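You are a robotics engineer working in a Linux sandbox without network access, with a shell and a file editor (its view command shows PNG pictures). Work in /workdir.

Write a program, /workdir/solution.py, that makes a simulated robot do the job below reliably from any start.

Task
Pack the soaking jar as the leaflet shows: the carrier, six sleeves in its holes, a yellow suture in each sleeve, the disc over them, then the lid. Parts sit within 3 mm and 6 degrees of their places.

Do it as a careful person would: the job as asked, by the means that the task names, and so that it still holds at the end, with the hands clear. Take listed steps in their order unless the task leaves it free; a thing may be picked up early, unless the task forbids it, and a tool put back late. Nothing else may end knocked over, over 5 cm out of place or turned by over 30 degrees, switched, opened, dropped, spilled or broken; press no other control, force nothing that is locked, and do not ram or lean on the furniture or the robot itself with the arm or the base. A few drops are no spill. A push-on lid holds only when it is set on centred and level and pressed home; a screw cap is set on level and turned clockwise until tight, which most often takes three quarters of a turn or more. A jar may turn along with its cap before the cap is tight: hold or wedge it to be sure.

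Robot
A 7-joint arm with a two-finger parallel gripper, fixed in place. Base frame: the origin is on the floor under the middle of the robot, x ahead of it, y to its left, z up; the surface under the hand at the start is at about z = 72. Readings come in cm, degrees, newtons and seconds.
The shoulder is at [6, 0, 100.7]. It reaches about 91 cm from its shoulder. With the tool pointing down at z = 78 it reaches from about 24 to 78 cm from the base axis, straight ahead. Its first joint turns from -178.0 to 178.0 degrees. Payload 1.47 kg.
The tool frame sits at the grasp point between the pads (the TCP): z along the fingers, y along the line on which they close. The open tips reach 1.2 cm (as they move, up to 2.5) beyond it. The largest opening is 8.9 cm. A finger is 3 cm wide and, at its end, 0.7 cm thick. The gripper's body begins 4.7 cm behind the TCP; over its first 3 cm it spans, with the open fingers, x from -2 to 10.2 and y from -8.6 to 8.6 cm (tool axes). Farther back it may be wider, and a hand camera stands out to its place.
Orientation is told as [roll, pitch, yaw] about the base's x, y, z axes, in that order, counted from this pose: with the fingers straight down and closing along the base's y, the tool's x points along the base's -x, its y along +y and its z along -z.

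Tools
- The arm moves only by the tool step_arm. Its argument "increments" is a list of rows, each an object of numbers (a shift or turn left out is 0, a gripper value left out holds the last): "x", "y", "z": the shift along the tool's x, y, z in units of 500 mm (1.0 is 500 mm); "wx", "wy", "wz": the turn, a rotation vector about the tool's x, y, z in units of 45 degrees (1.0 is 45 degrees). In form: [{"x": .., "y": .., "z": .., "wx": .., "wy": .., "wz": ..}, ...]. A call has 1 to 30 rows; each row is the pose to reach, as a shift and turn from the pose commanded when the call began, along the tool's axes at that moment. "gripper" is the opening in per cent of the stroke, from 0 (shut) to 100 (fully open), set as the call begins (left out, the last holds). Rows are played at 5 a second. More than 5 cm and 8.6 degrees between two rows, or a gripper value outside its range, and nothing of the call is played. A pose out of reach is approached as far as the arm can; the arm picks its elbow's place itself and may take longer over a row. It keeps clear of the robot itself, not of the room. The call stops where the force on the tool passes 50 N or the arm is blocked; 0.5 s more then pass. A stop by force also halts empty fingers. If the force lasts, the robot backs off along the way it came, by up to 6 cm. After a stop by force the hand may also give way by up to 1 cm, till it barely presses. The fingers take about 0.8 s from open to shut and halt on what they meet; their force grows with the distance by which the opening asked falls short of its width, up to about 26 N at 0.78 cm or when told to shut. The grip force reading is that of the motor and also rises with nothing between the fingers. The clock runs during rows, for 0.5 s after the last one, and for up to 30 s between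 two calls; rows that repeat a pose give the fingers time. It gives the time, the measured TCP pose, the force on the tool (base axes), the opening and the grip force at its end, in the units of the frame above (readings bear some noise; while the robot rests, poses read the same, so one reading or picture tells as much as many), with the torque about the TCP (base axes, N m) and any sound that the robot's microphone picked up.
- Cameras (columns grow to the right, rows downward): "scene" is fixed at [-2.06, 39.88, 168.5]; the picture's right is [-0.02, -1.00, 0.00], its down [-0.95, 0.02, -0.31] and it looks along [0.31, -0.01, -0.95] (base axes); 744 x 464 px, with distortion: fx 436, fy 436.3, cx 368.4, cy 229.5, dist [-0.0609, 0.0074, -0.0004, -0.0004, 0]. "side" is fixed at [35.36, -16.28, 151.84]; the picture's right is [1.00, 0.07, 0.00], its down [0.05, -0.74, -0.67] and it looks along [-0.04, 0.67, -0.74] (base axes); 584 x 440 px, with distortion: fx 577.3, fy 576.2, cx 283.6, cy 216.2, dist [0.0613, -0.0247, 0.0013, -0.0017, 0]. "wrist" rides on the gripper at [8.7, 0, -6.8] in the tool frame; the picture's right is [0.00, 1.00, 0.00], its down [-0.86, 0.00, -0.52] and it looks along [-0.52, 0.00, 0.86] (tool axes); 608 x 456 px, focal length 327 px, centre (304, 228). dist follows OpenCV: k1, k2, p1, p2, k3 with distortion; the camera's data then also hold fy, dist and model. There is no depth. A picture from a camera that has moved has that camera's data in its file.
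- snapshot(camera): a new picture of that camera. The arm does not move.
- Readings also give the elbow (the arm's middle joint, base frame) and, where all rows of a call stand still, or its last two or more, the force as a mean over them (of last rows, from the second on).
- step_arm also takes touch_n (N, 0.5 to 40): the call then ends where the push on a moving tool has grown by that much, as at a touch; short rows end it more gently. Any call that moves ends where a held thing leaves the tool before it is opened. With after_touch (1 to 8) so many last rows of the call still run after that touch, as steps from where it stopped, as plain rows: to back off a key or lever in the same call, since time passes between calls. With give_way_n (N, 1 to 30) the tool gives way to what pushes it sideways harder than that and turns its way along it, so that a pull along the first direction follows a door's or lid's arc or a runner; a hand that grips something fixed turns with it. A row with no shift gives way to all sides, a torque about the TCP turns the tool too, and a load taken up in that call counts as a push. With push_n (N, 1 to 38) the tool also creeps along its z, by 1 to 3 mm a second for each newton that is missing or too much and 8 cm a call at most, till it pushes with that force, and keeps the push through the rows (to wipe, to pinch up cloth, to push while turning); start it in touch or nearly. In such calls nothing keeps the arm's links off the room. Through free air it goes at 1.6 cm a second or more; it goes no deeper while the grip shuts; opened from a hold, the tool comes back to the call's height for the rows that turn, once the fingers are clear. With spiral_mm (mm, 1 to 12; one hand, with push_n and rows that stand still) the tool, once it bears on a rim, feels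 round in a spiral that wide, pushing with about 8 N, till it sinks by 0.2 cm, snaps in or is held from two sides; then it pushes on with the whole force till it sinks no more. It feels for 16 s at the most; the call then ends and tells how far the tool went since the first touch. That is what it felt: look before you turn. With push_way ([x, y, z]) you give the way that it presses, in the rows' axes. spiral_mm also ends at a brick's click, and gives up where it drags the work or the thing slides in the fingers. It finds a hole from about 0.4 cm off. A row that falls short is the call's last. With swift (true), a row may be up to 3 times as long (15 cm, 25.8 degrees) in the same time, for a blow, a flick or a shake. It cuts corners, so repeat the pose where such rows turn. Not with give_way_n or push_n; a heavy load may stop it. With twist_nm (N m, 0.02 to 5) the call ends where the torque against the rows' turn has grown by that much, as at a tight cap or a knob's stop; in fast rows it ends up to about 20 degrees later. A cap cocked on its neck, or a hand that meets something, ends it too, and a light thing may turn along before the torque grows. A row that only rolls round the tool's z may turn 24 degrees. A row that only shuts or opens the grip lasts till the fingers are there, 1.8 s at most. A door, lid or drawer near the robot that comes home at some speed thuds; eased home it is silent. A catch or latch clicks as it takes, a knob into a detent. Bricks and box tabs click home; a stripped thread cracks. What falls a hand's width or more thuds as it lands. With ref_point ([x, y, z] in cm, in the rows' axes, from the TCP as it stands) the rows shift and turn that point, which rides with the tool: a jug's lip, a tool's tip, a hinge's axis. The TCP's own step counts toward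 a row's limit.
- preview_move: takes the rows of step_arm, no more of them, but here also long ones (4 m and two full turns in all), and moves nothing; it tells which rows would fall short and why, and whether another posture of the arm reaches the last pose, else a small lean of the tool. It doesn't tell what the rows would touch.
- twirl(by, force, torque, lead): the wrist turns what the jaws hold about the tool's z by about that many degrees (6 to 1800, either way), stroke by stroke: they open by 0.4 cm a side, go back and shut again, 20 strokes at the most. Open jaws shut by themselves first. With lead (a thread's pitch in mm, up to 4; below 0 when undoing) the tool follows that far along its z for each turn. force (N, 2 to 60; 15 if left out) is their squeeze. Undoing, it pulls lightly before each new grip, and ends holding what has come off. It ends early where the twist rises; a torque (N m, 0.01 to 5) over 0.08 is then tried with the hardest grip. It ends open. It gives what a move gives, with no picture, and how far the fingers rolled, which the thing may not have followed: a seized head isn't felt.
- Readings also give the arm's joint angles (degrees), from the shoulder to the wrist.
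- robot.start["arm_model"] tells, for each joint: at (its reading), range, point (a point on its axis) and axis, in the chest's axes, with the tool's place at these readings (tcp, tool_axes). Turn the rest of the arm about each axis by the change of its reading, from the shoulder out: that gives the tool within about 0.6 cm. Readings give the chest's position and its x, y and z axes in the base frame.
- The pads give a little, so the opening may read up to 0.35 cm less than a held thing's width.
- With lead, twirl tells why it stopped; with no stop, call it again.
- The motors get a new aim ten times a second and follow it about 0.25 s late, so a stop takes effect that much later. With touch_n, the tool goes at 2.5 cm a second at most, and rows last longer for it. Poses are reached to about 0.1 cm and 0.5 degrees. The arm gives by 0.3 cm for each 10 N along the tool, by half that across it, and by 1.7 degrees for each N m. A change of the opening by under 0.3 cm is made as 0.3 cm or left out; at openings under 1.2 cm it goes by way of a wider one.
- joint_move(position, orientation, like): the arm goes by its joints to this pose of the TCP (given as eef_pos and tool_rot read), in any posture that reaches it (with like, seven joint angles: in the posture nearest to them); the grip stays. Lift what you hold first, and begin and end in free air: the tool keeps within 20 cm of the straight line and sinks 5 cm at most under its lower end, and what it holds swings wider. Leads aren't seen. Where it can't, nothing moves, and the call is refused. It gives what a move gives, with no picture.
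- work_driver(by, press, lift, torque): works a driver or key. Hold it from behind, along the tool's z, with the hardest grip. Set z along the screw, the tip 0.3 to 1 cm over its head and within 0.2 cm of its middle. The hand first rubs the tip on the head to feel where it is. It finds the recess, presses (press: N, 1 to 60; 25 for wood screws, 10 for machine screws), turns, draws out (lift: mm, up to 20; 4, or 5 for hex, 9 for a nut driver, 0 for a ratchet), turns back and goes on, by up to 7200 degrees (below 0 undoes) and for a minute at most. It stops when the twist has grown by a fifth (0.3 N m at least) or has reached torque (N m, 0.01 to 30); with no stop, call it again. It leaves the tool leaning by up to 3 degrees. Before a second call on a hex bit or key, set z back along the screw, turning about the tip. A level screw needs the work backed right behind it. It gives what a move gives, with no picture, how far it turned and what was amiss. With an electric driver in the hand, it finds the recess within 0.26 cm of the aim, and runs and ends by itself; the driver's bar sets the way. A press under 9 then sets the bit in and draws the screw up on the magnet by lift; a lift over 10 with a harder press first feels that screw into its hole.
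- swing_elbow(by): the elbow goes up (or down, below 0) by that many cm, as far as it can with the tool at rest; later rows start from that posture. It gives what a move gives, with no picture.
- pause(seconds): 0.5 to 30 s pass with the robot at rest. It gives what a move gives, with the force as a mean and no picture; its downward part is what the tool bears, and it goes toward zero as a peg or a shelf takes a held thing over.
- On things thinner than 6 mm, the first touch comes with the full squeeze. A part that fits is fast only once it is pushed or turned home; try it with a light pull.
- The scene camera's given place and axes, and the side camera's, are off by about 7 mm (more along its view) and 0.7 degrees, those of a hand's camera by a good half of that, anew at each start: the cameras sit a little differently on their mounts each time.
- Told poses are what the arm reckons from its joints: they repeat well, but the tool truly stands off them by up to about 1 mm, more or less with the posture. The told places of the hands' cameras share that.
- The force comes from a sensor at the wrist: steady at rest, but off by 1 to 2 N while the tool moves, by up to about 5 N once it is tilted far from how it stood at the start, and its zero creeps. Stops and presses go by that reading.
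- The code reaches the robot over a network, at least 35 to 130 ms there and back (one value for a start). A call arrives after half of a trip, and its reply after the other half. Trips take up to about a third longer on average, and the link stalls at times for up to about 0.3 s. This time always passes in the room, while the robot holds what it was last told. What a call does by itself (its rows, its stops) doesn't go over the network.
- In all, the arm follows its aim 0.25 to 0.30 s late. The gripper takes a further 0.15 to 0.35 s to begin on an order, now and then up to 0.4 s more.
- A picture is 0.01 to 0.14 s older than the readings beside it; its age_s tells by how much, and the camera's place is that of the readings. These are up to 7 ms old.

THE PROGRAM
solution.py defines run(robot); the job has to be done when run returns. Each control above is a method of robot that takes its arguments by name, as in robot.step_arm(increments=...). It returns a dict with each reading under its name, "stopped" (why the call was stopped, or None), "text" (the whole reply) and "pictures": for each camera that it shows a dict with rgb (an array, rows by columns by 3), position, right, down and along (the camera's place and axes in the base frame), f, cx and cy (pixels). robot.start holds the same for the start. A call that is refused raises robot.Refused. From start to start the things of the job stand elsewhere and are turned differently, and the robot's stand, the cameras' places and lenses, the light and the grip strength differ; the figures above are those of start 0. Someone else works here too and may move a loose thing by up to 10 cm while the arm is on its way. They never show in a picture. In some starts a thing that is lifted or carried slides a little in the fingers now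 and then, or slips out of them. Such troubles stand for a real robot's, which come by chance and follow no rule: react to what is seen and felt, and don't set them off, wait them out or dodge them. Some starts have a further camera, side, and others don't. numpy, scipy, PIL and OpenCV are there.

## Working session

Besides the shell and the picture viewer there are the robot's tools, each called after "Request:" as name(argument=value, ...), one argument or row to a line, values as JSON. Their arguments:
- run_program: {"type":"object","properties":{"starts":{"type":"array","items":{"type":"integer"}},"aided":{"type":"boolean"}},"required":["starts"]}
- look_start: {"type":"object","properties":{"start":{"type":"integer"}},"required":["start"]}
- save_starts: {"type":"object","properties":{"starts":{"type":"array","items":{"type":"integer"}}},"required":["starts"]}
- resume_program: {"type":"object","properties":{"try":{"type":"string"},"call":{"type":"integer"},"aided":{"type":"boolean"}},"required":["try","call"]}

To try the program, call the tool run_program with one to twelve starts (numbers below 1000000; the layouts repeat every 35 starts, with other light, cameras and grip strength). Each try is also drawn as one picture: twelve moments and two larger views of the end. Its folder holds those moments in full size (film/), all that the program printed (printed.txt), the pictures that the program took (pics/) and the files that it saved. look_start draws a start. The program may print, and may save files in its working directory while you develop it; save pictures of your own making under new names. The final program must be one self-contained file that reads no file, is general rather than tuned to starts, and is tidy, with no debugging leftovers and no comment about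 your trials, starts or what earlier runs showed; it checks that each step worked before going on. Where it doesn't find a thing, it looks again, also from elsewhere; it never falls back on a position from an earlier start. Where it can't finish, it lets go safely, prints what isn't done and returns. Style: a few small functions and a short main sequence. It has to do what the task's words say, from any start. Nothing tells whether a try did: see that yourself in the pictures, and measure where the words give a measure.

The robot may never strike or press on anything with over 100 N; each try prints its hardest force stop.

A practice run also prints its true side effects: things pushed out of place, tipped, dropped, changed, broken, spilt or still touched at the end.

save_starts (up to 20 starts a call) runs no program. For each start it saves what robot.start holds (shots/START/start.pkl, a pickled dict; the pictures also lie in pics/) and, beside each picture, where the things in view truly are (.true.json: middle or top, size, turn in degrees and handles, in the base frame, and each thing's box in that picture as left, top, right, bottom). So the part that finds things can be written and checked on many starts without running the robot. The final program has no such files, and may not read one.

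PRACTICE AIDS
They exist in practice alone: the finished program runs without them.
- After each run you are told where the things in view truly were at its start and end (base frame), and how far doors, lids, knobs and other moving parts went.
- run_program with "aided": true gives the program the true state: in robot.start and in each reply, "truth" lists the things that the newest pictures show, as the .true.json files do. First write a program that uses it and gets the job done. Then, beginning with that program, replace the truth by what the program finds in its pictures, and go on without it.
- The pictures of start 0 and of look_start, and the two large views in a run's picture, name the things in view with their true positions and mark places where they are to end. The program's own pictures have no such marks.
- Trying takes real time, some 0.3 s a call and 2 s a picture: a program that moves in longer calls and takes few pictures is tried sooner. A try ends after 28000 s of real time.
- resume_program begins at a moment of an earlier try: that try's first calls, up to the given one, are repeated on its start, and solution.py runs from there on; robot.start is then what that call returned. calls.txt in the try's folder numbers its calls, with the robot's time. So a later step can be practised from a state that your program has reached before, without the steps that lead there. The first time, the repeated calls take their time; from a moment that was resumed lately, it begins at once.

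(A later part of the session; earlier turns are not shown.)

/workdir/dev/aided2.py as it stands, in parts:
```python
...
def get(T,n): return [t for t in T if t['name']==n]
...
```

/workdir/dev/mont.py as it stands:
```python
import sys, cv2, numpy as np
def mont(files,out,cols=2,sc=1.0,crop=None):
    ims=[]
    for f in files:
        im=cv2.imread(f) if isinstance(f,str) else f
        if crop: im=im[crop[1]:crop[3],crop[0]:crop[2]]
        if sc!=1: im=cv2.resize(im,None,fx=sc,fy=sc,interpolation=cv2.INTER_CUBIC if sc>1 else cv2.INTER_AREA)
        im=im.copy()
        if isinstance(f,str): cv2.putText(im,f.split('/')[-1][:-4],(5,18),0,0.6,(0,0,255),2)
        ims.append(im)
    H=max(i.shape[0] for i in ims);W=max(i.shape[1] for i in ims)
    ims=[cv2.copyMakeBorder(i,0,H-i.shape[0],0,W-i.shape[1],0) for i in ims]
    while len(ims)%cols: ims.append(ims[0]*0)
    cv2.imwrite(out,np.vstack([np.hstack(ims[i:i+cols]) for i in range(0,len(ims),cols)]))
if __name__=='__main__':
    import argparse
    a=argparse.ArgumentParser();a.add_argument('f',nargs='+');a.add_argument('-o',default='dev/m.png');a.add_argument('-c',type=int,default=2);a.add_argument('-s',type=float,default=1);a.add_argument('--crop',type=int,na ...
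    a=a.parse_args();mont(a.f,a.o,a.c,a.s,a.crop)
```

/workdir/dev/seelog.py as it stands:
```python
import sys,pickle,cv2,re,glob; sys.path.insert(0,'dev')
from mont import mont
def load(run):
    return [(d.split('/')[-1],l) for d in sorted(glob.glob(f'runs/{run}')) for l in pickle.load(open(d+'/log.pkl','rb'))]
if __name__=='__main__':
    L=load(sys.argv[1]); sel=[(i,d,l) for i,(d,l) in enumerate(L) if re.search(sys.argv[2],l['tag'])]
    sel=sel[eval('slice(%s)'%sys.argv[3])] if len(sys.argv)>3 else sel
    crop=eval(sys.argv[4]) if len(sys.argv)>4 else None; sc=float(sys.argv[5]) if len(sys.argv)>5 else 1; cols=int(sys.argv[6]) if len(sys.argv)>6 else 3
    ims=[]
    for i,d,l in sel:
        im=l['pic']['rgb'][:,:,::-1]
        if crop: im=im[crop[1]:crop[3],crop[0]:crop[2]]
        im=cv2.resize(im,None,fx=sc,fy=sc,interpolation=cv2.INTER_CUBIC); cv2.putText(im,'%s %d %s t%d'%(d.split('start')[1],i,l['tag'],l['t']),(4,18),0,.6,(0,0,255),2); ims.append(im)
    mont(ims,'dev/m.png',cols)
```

View /workdir/dev/m2.png

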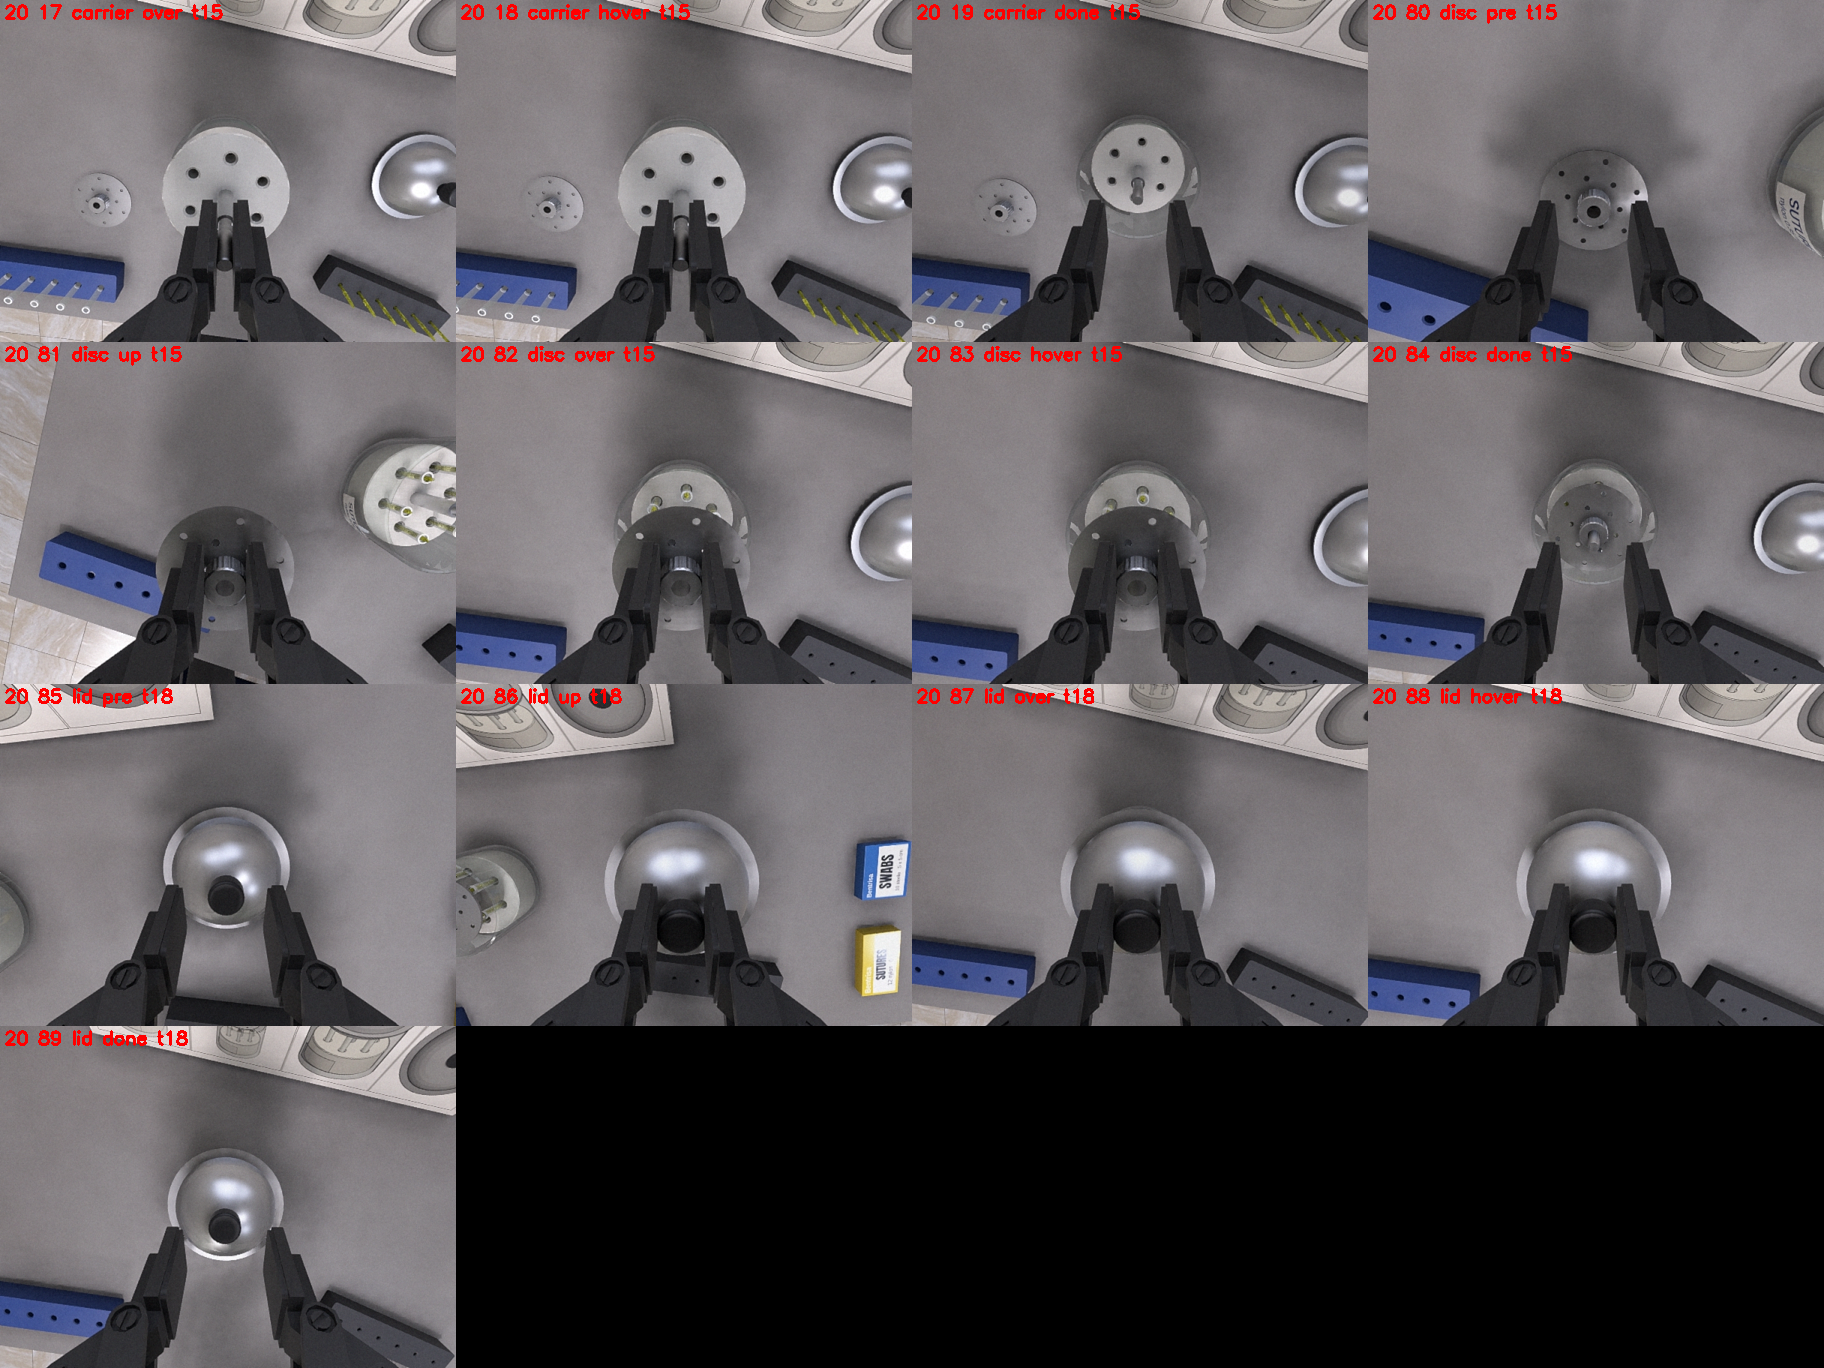

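View /workdir/dev/m.png

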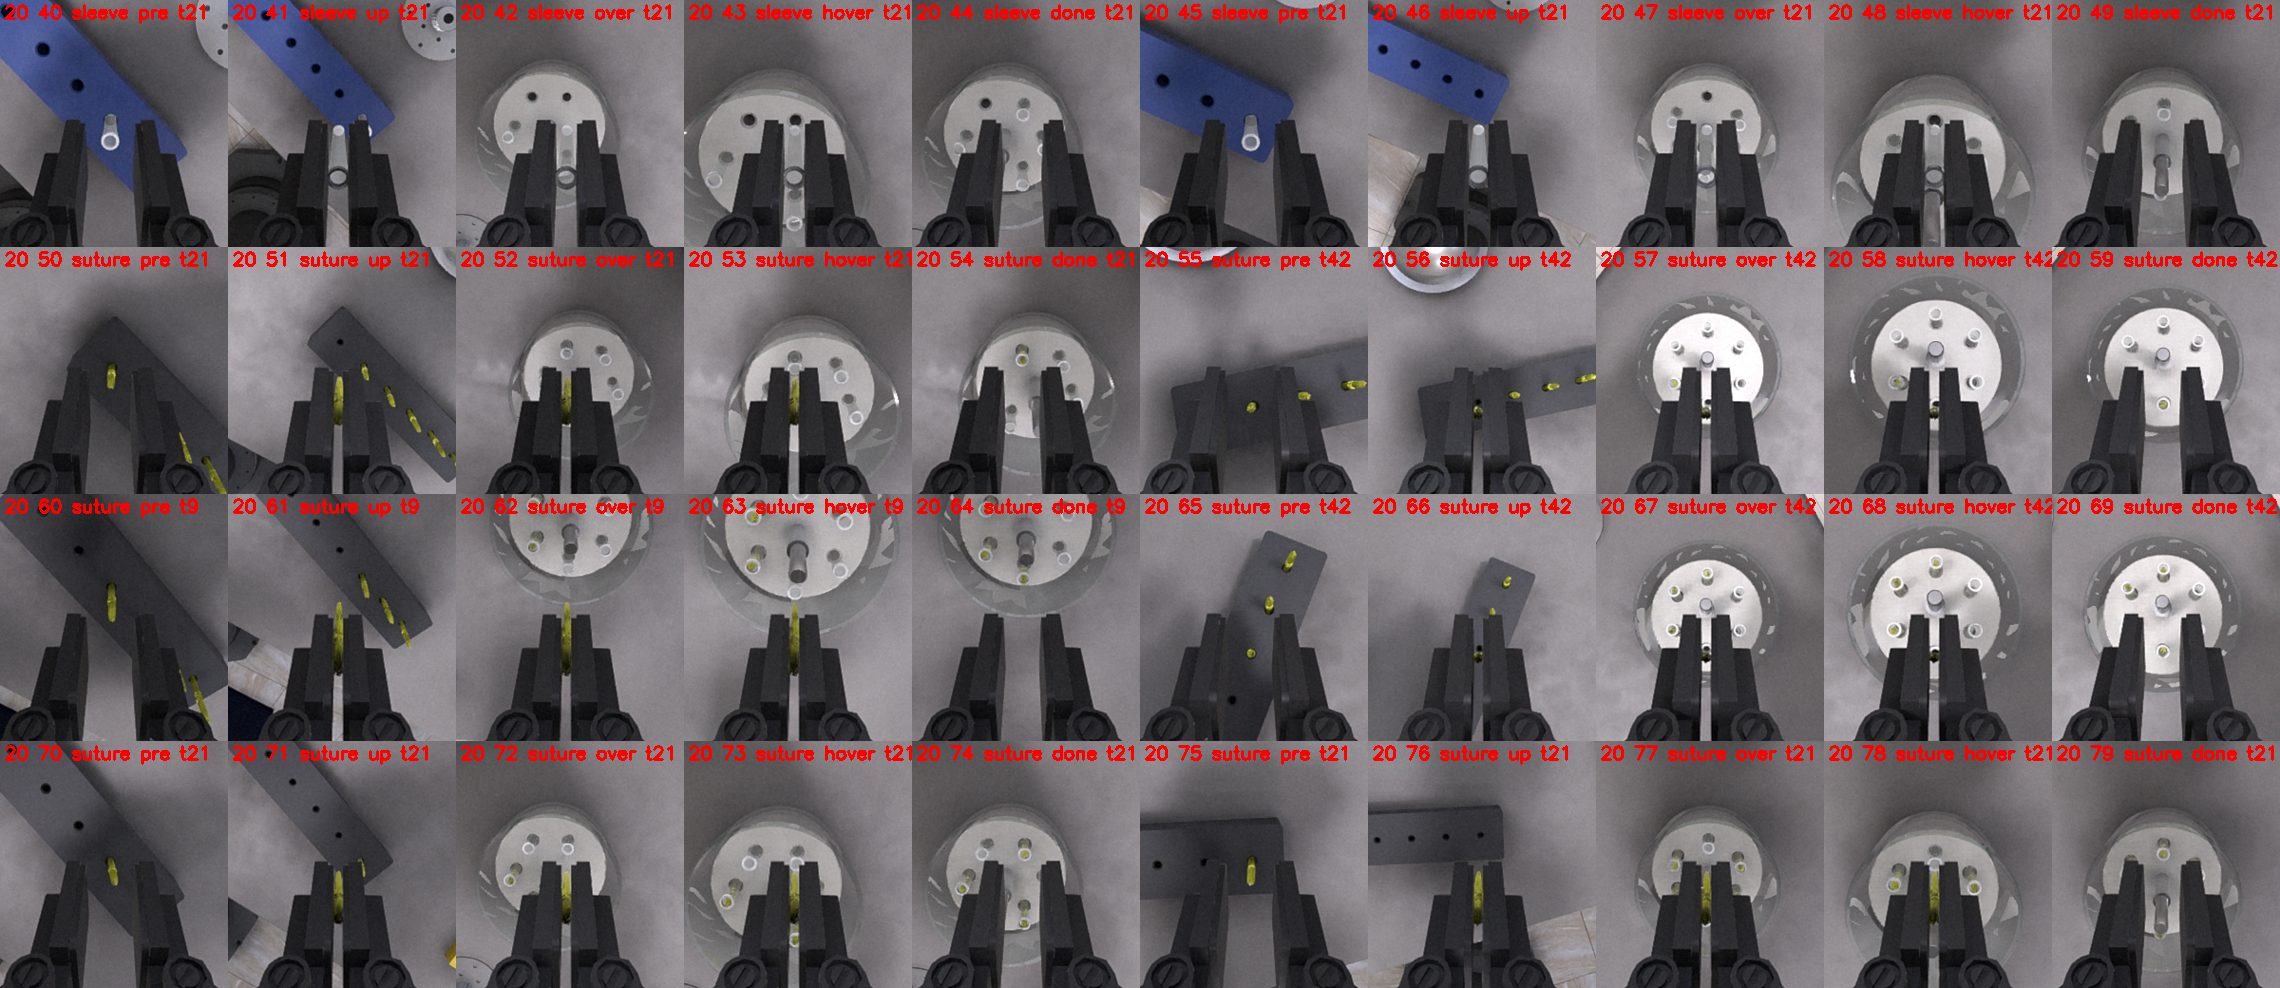

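```bash
cd /workdir && cat > /tmp/a.py <<'E'
import pickle,json,glob,numpy as np
np.set_printoptions(precision=1,suppress=True,linewidth=200)
def pol(p): return '%3.0f/%2.0f'%(np.degrees(np.arctan2(p[1],p[0]-6)),np.hypot(p[0]-6,p[1]))
for s in range(35):
    d=pickle.load(open(f'shots/{s}/start.pkl','rb')); w=d['pictures']['wrist']
    T={}
    for f in glob.glob(f'shots/{s}/pics/*.true.json'):
        j=json.load(open(f)); j=j if isinstance(j,list) else j.get('things',j)
        for t in j:
            if 'centre' in t: T.setdefault(t['name'],set()).add(tuple(t['centre']))
    g=lambda n:pol(np.mean(list(T[n]),0)) if n in T else '  -   '
    print(s,pol(d['eef_pos']),d['eef_pos'][2],d['tool_rot'],'f%.0f'%w['f'],'dist' in w,w['rgb'].shape[:2],'C',g('suture carrier'),'J',g('glass soaking jar'),'D',g('hold-down disc'),'L',g('domed lid'),'S',g('needle sleeve'),'U',g('suture hank'))
print(w.keys())
E
python3 /tmp/a.py
cat > /tmp/b.py <<'E'
import re,glob,numpy as np
for f in sorted(glob.glob('runs/008*/out.txt')):
    L=[l for l in open(f) if 'HELD' in l]
    v=[(l.split()[1],' '.join(l.split()[2:4]),np.array(re.search(r'\[(.*)\]',l).group(1).split(),float),l.split(']')[1].split()) for l in L]
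    for a,b in zip(v,v[1:]):
        if b[0]!='up' and (np.linalg.norm(a[2]-b[2])>.2 or abs(float(a[3][0])-float(b[3][0]))>1): print(f,a,b)
E
python3 /tmp/b.py
```

```text
0  61/46 107.99 [0.0, 0.0, 0.0] f327 False (456, 608) C  64/50 J  56/66 D  67/73 L  33/55 S  82/55 U  42/42
1  38/49 104.74 [0.0, 0.0, -0.1] f327 False (456, 608) C  45/68 J  57/71 D  70/78 L  31/73 S  77/64 U  37/55
2  87/47 103.45 [0.0, 0.0, 0.0] f327 False (456, 608) C  60/47 J  53/66 D  80/68 L  29/60 S  80/55 U  36/45
3  73/36 102.33 [0.0, 0.0, -0.1] f327 False (456, 608) C  70/46 J  67/63 D  85/65 L  52/60 S  93/54 U  46/35
4  86/48 102.43 [-0.1, 0.0, -0.1] f327 False (456, 608) C  73/56 J  64/68 D  83/77 L  49/64 S  91/68 U  51/47
5  95/42 102.21 [0.0, 0.0, 0.0] f327 False (456, 608) C  70/49 J  65/64 D  81/76 L  48/58 S  88/58 U  49/42
6  47/33 101.34 [-0.1, 0.0, 0.1] f327 False (456, 608) C  72/46 J  64/60 D  77/70 L  41/57 S  92/54 U  50/41
7  65/36 106.72 [-0.1, 0.0, -0.1] f327 False (456, 608) C  62/54 J  58/72 D  72/70 L  42/67 S  83/57 U  40/48
8  59/50 102.17 [0.0, 0.0, 0.0] f327 False (456, 608) C  77/52 J  69/69 D  83/70 L  55/64 S  92/63 U  56/45
9  74/50 98.36 [0.0, 0.0, 0.0] f327 False (456, 608) C  59/49 J  78/75 D  55/73 L  44/66 S  77/57 U  35/50
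10  27/34 104.65 [0.0, 0.0, 0.0] f327 False (456, 608) C  67/62 J  78/68 D  88/80 L  47/62 S  89/62 U  49/45
11  80/38 106.07 [0.0, 0.0, 0.0] f327 False (456, 608) C  56/51 J  59/67 D  75/68 L  39/64 S  76/55 U  33/49
12  14/35 104.46 [0.0, 0.0, 0.0] f327 False (456, 608) C  70/43 J  54/60 D  71/59 L  32/57 S  86/52 U  43/40
13  77/45 97.78 [0.0, 0.0, -0.1] f327 False (456, 608) C  75/54 J  71/69 D  81/74 L  47/66 S  90/65 U  54/51
14  71/47 106.82 [0.0, -0.1, 0.0] f327 False (456, 608) C  67/58 J  62/70 D  78/79 L  46/65 S  84/69 U  49/53
15  91/49 102.25 [0.0, 0.0, 0.0] f327 False (456, 608) C  71/48 J  64/67 D  72/84 L  40/61 S  83/68 U  43/44
16   7/42 107.15 [0.0, 0.0, 0.0] f327 False (456, 608) C  58/50 J  56/67 D  69/77 L  39/68 S  75/56 U  30/56
17  75/50 105.24 [0.0, 0.0, -0.1] f327 False (456, 608) C  59/57 J  59/77 D  76/74 L  41/69 S  76/60 U  35/56
18  39/46 102.56 [0.1, -0.1, -0.1] f327 False (456, 608) C  78/65 J  59/58 D  70/75 L  35/58 S  74/47 U  42/44
19  67/46 105.97 [-0.1, 0.0, 0.2] f327 False (456, 608) C  59/45 J  59/63 D  75/64 L  42/59 S  83/55 U  30/46
20  64/47 98.08 [0.0, 0.0, 0.0] f327 False (456, 608) C  57/57 J  55/76 D  68/72 L  37/77 S  77/64 U  34/60
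21  89/37 105.51 [0.0, 0.0, 0.0] f327 False (456, 608) C  60/44 J  60/58 D  73/65 L  34/57 S  83/46 U  32/37
22  54/34 103.46 [0.0, 0.0, 0.0] f327 False (456, 608) C  70/49 J  69/65 D  76/78 L  50/63 S  90/63 U  48/48
23  16/40 100.71 [0.0, 0.0, -0.1] f327 False (456, 608) C  62/52 J  71/67 D  79/76 L  48/66 S  82/56 U  36/48
24  19/41 98.51 [0.0, 0.0, 0.0] f327 False (456, 608) C  62/58 J  59/76 D  70/81 L  46/66 S  81/71 U  43/51
25  73/40 104.49 [0.0, 0.0, 0.0] f327 False (456, 608) C  62/41 J  58/58 D  75/68 L  36/54 S  80/51 U  32/42
26  70/36 102.41 [0.0, 0.1, 0.0] f327 False (456, 608) C  60/47 J  54/63 D  75/63 L  34/65 S  80/53 U  38/47
27  88/46 105.91 [-0.1, 0.0, 0.0] f327 False (456, 608) C  62/52 J  57/68 D  68/81 L  41/76 S  81/71 U  42/53
28  -1/33 106.06 [0.0, 0.0, -0.1] f327 False (456, 608) C  54/44 J  48/64 D  62/66 L  29/64 S  78/50 U  27/46
29  25/31 99.09 [0.1, 0.0, -0.1] f327 False (456, 608) C  58/56 J  53/75 D  62/77 L  36/71 S  76/61 U  33/55
30  99/41 104.53 [0.0, 0.1, -0.2] f327 False (456, 608) C  61/59 J  61/74 D  76/77 L  48/71 S  80/62 U  42/52
31  31/41 104.46 [0.0, 0.0, 0.0] f327 False (456, 608) C  72/51 J  61/64 D  78/77 L  42/59 S  90/60 U  48/43
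32  43/47 102.49 [0.0, 0.0, 0.0] f327 False (456, 608) C  61/56 J  55/74 D  66/75 L  37/68 S  76/69 U  40/53
33  94/46 100.08 [0.0, 0.0, -0.1] f327 False (456, 608) C  69/49 J  64/64 D  76/74 L  51/63 S  89/66 U  47/47
34  81/36 98.83 [0.0, 0.0, 0.0] f327 False (456, 608) C  70/52 J  69/74 D  81/77 L  58/64 S  87/65 U  46/52
dict_keys(['position', 'right', 'down', 'along', 'f', 'cx', 'cy', 'age_s', 'rgb'])
runs/008_start15/out.txt ('over', 'needle sleeve', array([-1.66,  0.01,  4.2 ]), ['1', '0.84', '26.8', '144.2']) ('hover', 'needle sleeve', array([-3.04,  0.02,  3.21]), ['37', '0.84', '26.4', '148.0'])
runs/008_start9/out.txt ('up', 'suture carrier', array([-1.79, -0.06,  5.56]), ['0', '0.81', '25.7', '66.2']) ('over', 'suture carrier', array([-1.9 , -0.03,  5.81]), ['1', '0.76', '25.1', '69.1'])
runs/008_start9/out.txt ('up', 'suture hank', array([-2.31, -0.06,  3.87]), ['1', '0.44', '23.8', '324.5']) ('over', 'suture hank', array([-1.9 ,  0.01,  3.41]), ['0', '0.44', '23.5', '329.9'])
```

```bash
cd /workdir && cat > /tmp/a.py <<'E'
import pickle,json,glob,numpy as np,cv2,sys
sys.path.insert(0,'dev'); from mont import mont
def pol(p): return '%3.0f/%2.0f'%(np.degrees(np.arctan2(p[1],p[0]-6)),np.hypot(p[0]-6,p[1]))
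o=[]
for s in range(35):
    d=pickle.load(open(f'shots/{s}/start.pkl','rb')); w=d['pictures']['scene']
    p,a=np.array(w['position']),np.array(w['along']); o.append(pol(p+a*(72-p[2])/a[2]))
print(o)
mont([f'shots/{s}/pics/000_scene.png' if glob.glob(f'shots/{s}/pics/000_scene.png') else glob.glob(f'shots/{s}/pics/*scene.png')[0] for s in (1,9,10,12,18,28)],'dev/m.png',3,.85)
E
python3 /tmp/a.py
```

```text
[' 59/46', ' 57/57', ' 64/46', ' 64/38', ' 63/56', ' 72/47', ' 75/44', ' 73/53', ' 76/50', ' 55/50', ' 66/51', ' 53/59', ' 58/43', ' 76/54', ' 60/57', ' 57/50', ' 50/52', ' 49/60', ' 53/49', ' 60/44', ' 52/61', ' 54/43', ' 72/46', ' 65/48', ' 58/54', ' 50/40', ' 57/49', ' 63/58', ' 61/52', ' 52/55', ' 66/54', ' 64/44', ' 55/60', ' 57/44', ' 67/50']
```

View /workdir/dev/m.png

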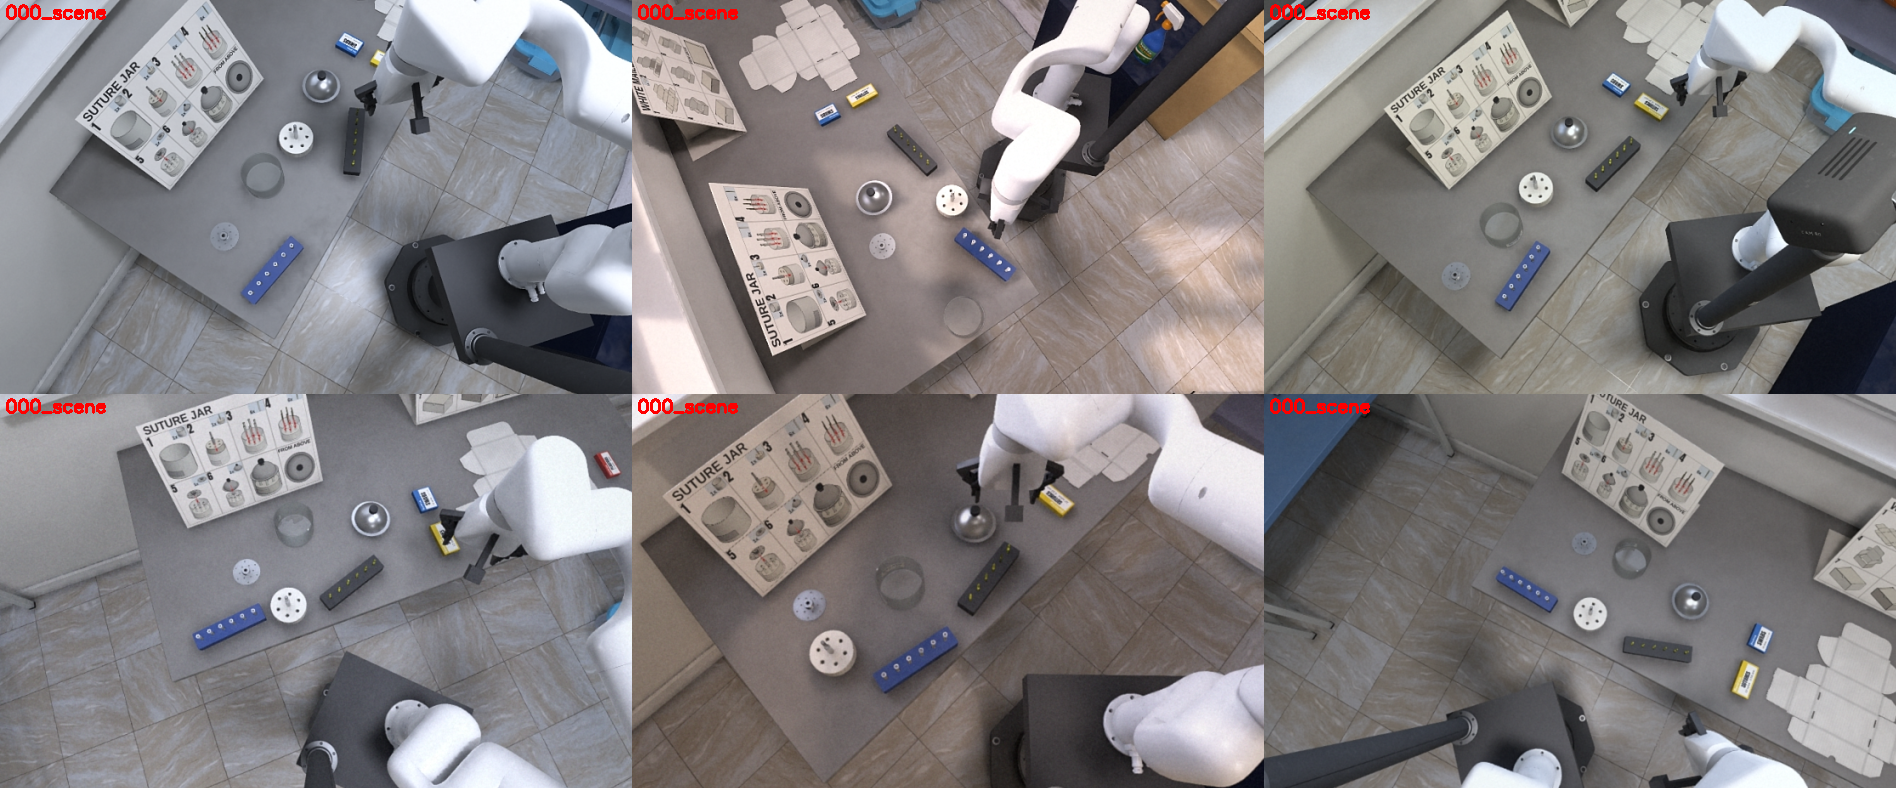

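```bash
cd /workdir && python3 dev/seelog.py '007_start0' 'sleeve (pre|up|hover|done)|suture (pre|up|hover|done)' 0,48,1 '(274,215,334,345)' 2.6 12
```

```text
(no output)
```

View /workdir/dev/m.png

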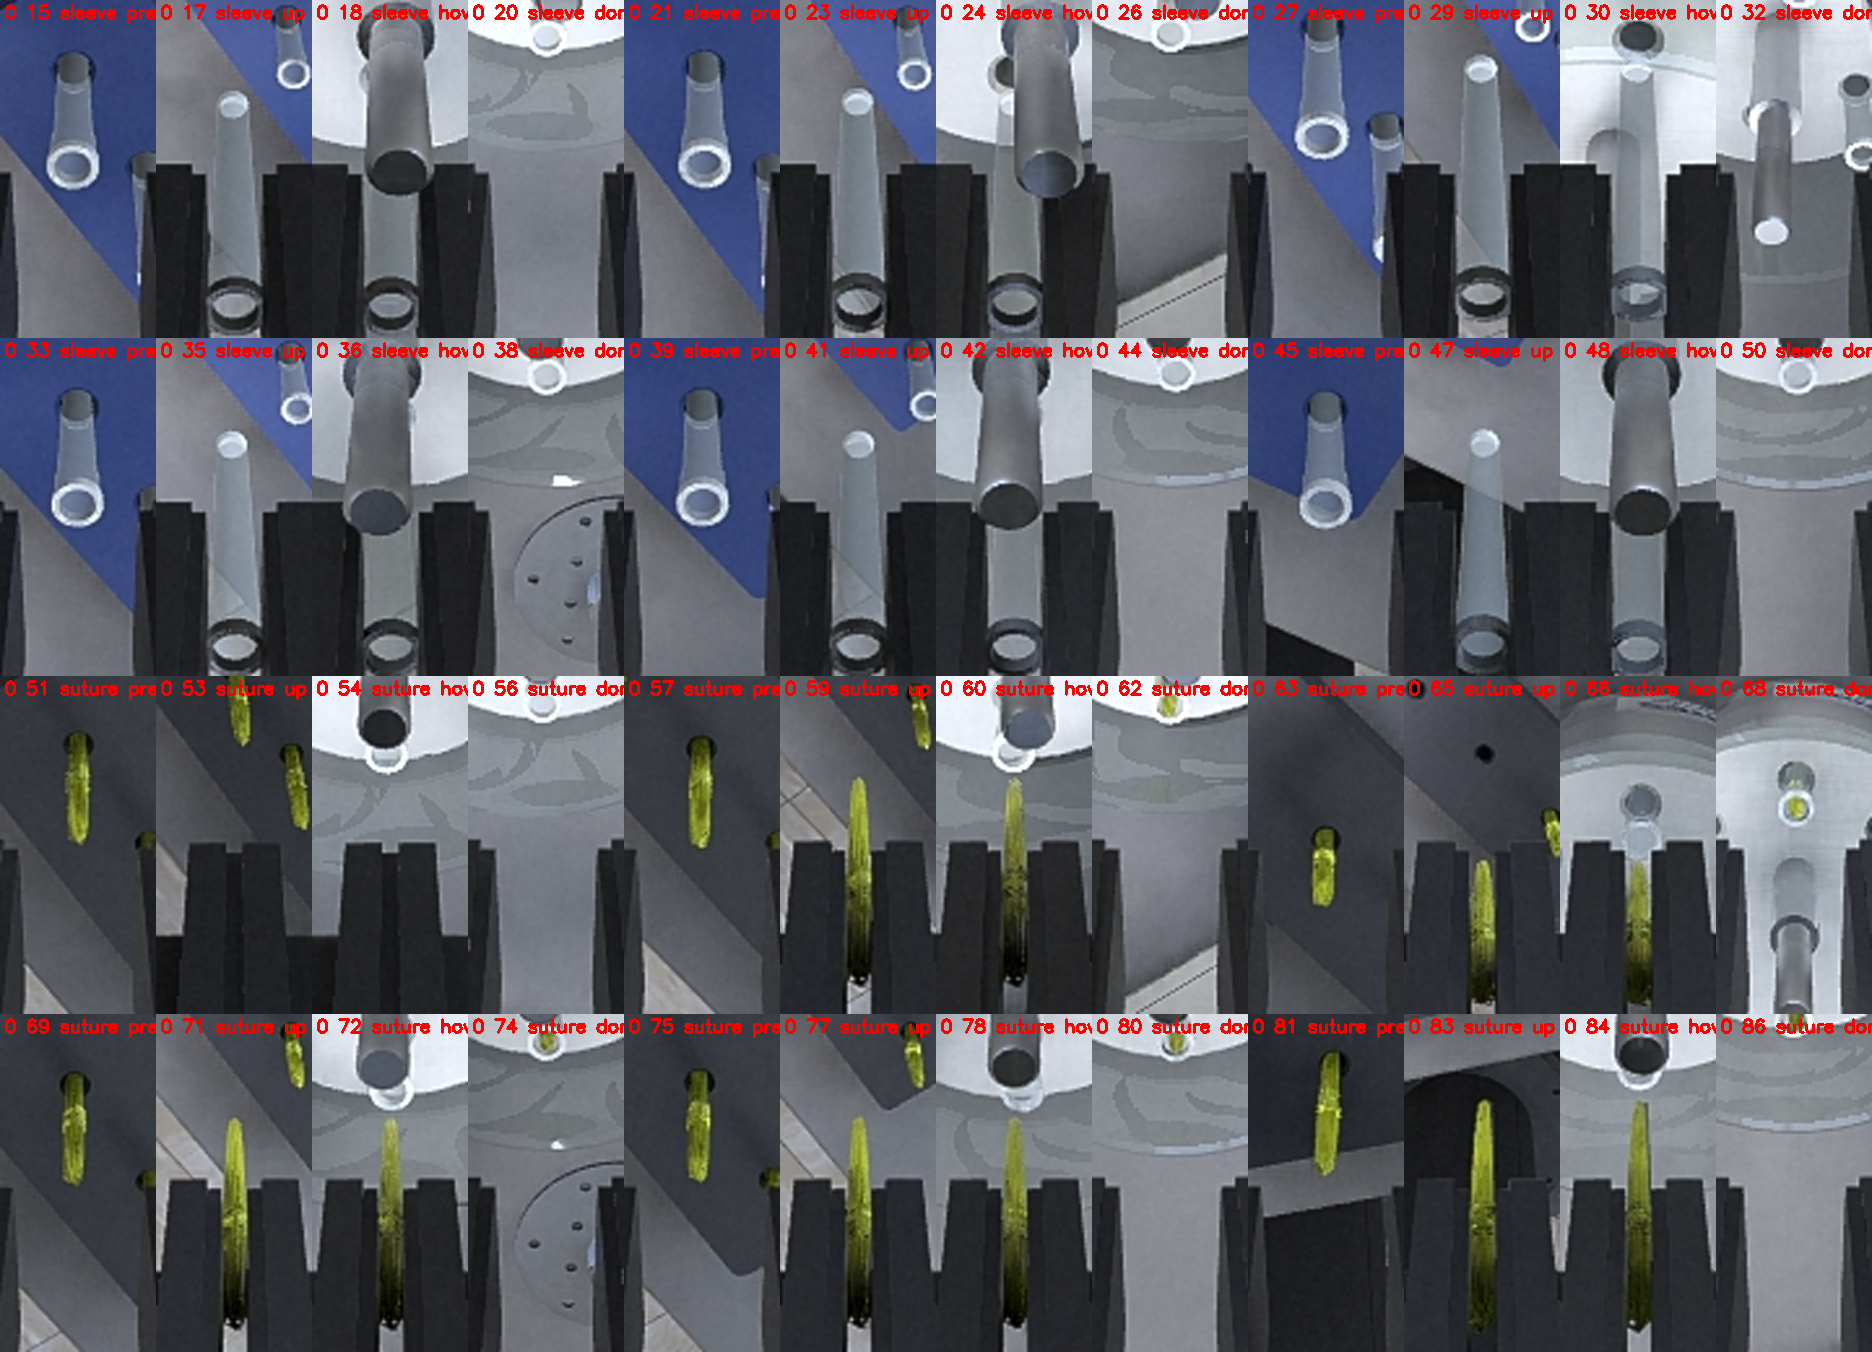

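```bash
cd /workdir && cat > /tmp/b.py <<'E'
import pickle,glob,numpy as np,re
np.set_printoptions(precision=2,suppress=True,linewidth=200)
N={'carrier':'suture carrier','sleeve':'needle sleeve','suture':'suture hank','disc':'hold-down disc','lid':'domed lid'}
for d in sorted(glob.glob('runs/008*')):
    if '15' in d[-2:]: continue
    L=pickle.load(open(d+'/log.pkl','rb')); print(d)
    rows=[]
    for l in L:
        a=l['tag'].split()
        if len(a)==2 and a[1] in('up','over','hover') :
            T=[t for t in l['truth'] if t['name']==N[a[0]]]
            if not T: continue
            t=l['t']; G=l['p']+l['R']@np.array([-min(1,t/15),0,2.45]); c=min(T,key=lambda q:np.linalg.norm(q['centre']-G)); 
            x=l['R'][:,0]*[1,1,0]; x/=np.linalg.norm(x); e=c['centre']-G
            if a[1]=='up': rows.append('%-7s t%2d'%(a[0],t))
            rows[-1]+=' | %5.2f %5.2f %5.2f %d'%(e@x,e@l['R'][:,1],e[2],c['tilt'])
    if d[-1] in '98': print('\n'.join(rows))
E
python3 /tmp/b.py; grep -c '!!' runs/008*/out.txt; grep -h '!!' runs/008_start{17,20,3,8,9}/out.txt | cut -c1-200
```

```text
runs/008_start17
runs/008_start20
runs/008_start3
runs/008_start8
carrier t 0 |  0.03  0.00 -3.12 0 |  0.12 -0.04 -3.17 1 |  0.12 -0.03 -3.08 1
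sleeve  t 6 |  0.03  0.05 -1.99 0 |  0.03  0.04 -1.92 1 | -0.03 -0.03 -1.96 0
sleeve  t 3 | -0.02 -0.05 -1.87 1 |  0.01  0.03 -1.93 0 |  0.01 -0.03 -1.89 0
sleeve  t18 | -0.01  0.05 -1.81 1 |  0.02  0.06 -1.92 1 |  0.03 -0.00 -1.86 1
sleeve  t18 |  0.02  0.06 -1.85 1 | -0.05 -0.04 -1.90 1 | -0.03  0.01 -1.92 1
sleeve  t 3 |  0.01  0.01 -1.85 0 |  0.03  0.00 -1.91 0 |  0.02  0.02 -1.85 0
sleeve  t 6 | -0.01  0.03 -1.91 0 | -0.05  0.01 -1.91 0 | -0.11 -0.01 -1.93 0
suture  t 6 |  0.02  0.04 -1.73 2 | -0.05 -0.03 -1.82 2 | -0.01 -0.02 -1.82 2
suture  t15 |  0.20  0.00 -1.82 2 |  0.10 -0.05 -1.78 2 |  0.15  0.04 -1.81 2
suture  t 9 | -0.14  0.02 -1.82 1 | -0.13 -0.03 -1.82 1 | -0.09 -0.02 -1.83 1
suture  t12 |  0.03  0.07 -1.85 2 |  0.04  0.06 -1.79 1 |  0.05  0.05 -1.75 1
suture  t 3 |  0.01  0.01 -1.83 2 |  0.04  0.03 -1.80 2 | -0.02  0.05 -1.86 2
suture  t 3 | -0.02 -0.02 -1.79 2 | -0.08 -0.02 -1.72 2 | -0.09 -0.02 -1.80 2
disc    t 0 |  0.06 -0.01  0.10 0 |  0.01  0.02  0.07 0 | -0.01  0.02  0.12 0
lid     t 0 |  0.00  0.05 -2.15 0 |  0.01  0.00 -2.10 0 |  0.00  0.05 -2.05 0
runs/008_start9
carrier t15 |  0.04 -0.06 -3.20 0 | -0.01 -0.03 -3.48 1 |  0.04  0.03 -3.56 1
sleeve  t 6 |  0.06 -0.06 -1.81 0 |  0.04 -0.01 -1.83 0 |  0.02 -0.04 -1.89 0
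sleeve  t 9 | -0.14 -0.07 -1.95 0 | -0.17 -0.00 -1.91 0 | -0.13 -0.02 -1.95 0
sleeve  t18 | -0.02  0.01 -1.94 1 | -0.00 -0.01 -2.03 1 | -0.02  0.07 -1.99 1
sleeve  t21 |  0.04  0.07 -1.84 1 |  0.04  0.01 -1.87 0 | -0.03 -0.01 -1.89 0
sleeve  t21 | -0.03 -0.03 -1.91 0 | -0.06  0.02 -1.88 1 |  0.01  0.07 -1.89 1
sleeve  t39 |  0.03 -0.20 -1.96 0 |  0.03 -0.02 -1.97 0 |  0.01  0.03 -2.00 0
suture  t 6 | -0.06  0.09 -1.80 2 | -0.13  0.01 -1.82 2 | -0.09  0.02 -1.85 2
suture  t 9 | -0.00 -0.01 -1.83 2 | -0.07  0.05 -1.83 2 | -0.06 -0.00 -1.83 2
suture  t18 | -0.02 -0.02 -1.85 2 | -0.10 -0.01 -1.82 2 | -0.04 -0.01 -1.83 2
suture  t21 | -0.04  0.01 -1.89 2 | -0.03 -0.01 -1.86 2 | -0.04 -0.03 -1.82 2
suture  t18 |  0.03  0.00 -1.77 2 | -0.04  0.02 -1.79 2 | -0.02  0.05 -1.82 2
suture  t42 | -0.02 -0.06 -1.93 1 | -0.03  0.01 -1.31 0 |  0.04  0.03 -1.32 1
disc    t12 |  0.05  0.01  0.13 0 |  0.07 -0.03  0.12 0 |  0.06  0.05  0.09 0
lid     t15 | -0.02  0.06 -2.17 0 |  0.02  0.12 -2.09 0 | -0.04  0.03 -2.09 0
runs/008_start15/out.txt:118
runs/008_start17/out.txt:4
runs/008_start20/out.txt:4
runs/008_start3/out.txt:6
runs/008_start8/out.txt:4
runs/008_start9/out.txt:4
   !! stopped in row 19: the force on the tool changed by as much as was asked; the commanded pose now lies on the row's line, as far along as the tool got [46.03 66.26 83.87] wanted [46.   66.17 83.0
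   !! stopped in row 11: the force on the tool changed by as much as was asked; the commanded pose now lies on the row's line, as far along as the tool got [46.05 66.35 83.4 ] wanted [46.   66.27 82.9
   !! stopped in row 7: the force on the tool changed by as much as was asked; the commanded pose now lies on the row's line, as far along as the tool got [46.15 66.26 87.44] wanted [46.   66.17 86.94
   !! None [46.03 66.24 93.41] wanted [46.15 66.26 94.44] [0.1, 0.1, 0.3]
   !! stopped in row 19: the force on the tool changed by as much as was asked; the commanded pose now lies on the row's line, as far along as the tool got [49.55 62.39 83.82] wanted [49.59 62.37 83.0
   !! stopped in row 11: the force on the tool changed by as much as was asked; the commanded pose now lies on the row's line, as far along as the tool got [49.58 62.49 83.36] wanted [49.59 62.47 82.9
   !! stopped in row 7: the force on the tool changed by as much as was asked; the commanded pose now lies on the row's line, as far along as the tool got [49.58 62.34 87.43] wanted [49.51 62.26 86.94
   !! None [49.61 62.23 93.4 ] wanted [49.58 62.34 94.43] [-0.3, -0.7, 0.1]
   !! stopped in row 19: the force on the tool changed by as much as was asked; the commanded pose now lies on the row's line, as far along as the tool got [30.26 57.89 83.61] wanted [30.3  57.8  82.8
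   !! stopped in row 6: the force on the tool changed by as much as was asked; the commanded pose now lies on the row's line, as far along as the tool got [32.98 58.58 83.04] wanted [32.9  58.57 82.28
   !! stopped in row 4: the force on the tool changed by as much as was asked; the commanded pose now lies on the row's line, as far along as the tool got [28.46 60.11 86.35] wanted [28.46 60.05 82.68
   !! stopped in row 11: the force on the tool changed by as much as was asked; the commanded pose now lies on the row's line, as far along as the tool got [30.32 58.06 83.11] wanted [30.3  58.   82.7
   !! stopped in row 7: the force on the tool changed by as much as was asked; the commanded pose now lies on the row's line, as far along as the tool got [30.31 57.88 87.22] wanted [30.3  57.8  86.75
   !! None [30.26 57.82 93.49] wanted [30.31 57.88 94.22] [0.1, -0.1, 0.2]
   !! stopped in row 4: the force on the tool changed by as much as was asked; the commanded pose now lies on the row's line, as far along as the tool got [30.12 64.19 90.99] wanted [30.1  64.2  82.85
   !! stopped in row 11: the force on the tool changed by as much as was asked; the commanded pose now lies on the row's line, as far along as the tool got [30.19 64.16 83.17] wanted [30.2  64.1  82.7
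   !! stopped in row 7: the force on the tool changed by as much as was asked; the commanded pose now lies on the row's line, as far along as the tool got [30.12 64.26 87.25] wanted [30.1  64.2  86.75
   !! None [30.07 64.26 93.38] wanted [30.12 64.26 94.25] [-0.1, -0.1, -0.1]
   !! stopped in row 18: the force on the tool changed by as much as was asked; the commanded pose now lies on the row's line, as far along as the tool got [21.14 73.69 84.23] wanted [21.07 73.63 83.0
   !! stopped in row 11: the force on the tool changed by as much as was asked; the commanded pose now lies on the row's line, as far along as the tool got [21.07 73.63 83.24] wanted [21.05 73.57 82.8
   !! stopped in row 7: the force on the tool changed by as much as was asked; the commanded pose now lies on the row's line, as far along as the tool got [21.03 73.65 87.4 ] wanted [21.07 73.63 86.93
   !! None [21.03 73.63 93.29] wanted [21.03 73.65 94.4 ] [1.1, 0.7, -0.5]
```

```bash
cd /workdir && python3 dev/seelog.py '008_*' 'see' 0,36,2 '(174,100,434,360)' 1.25 6
```

```text
(no output)
```

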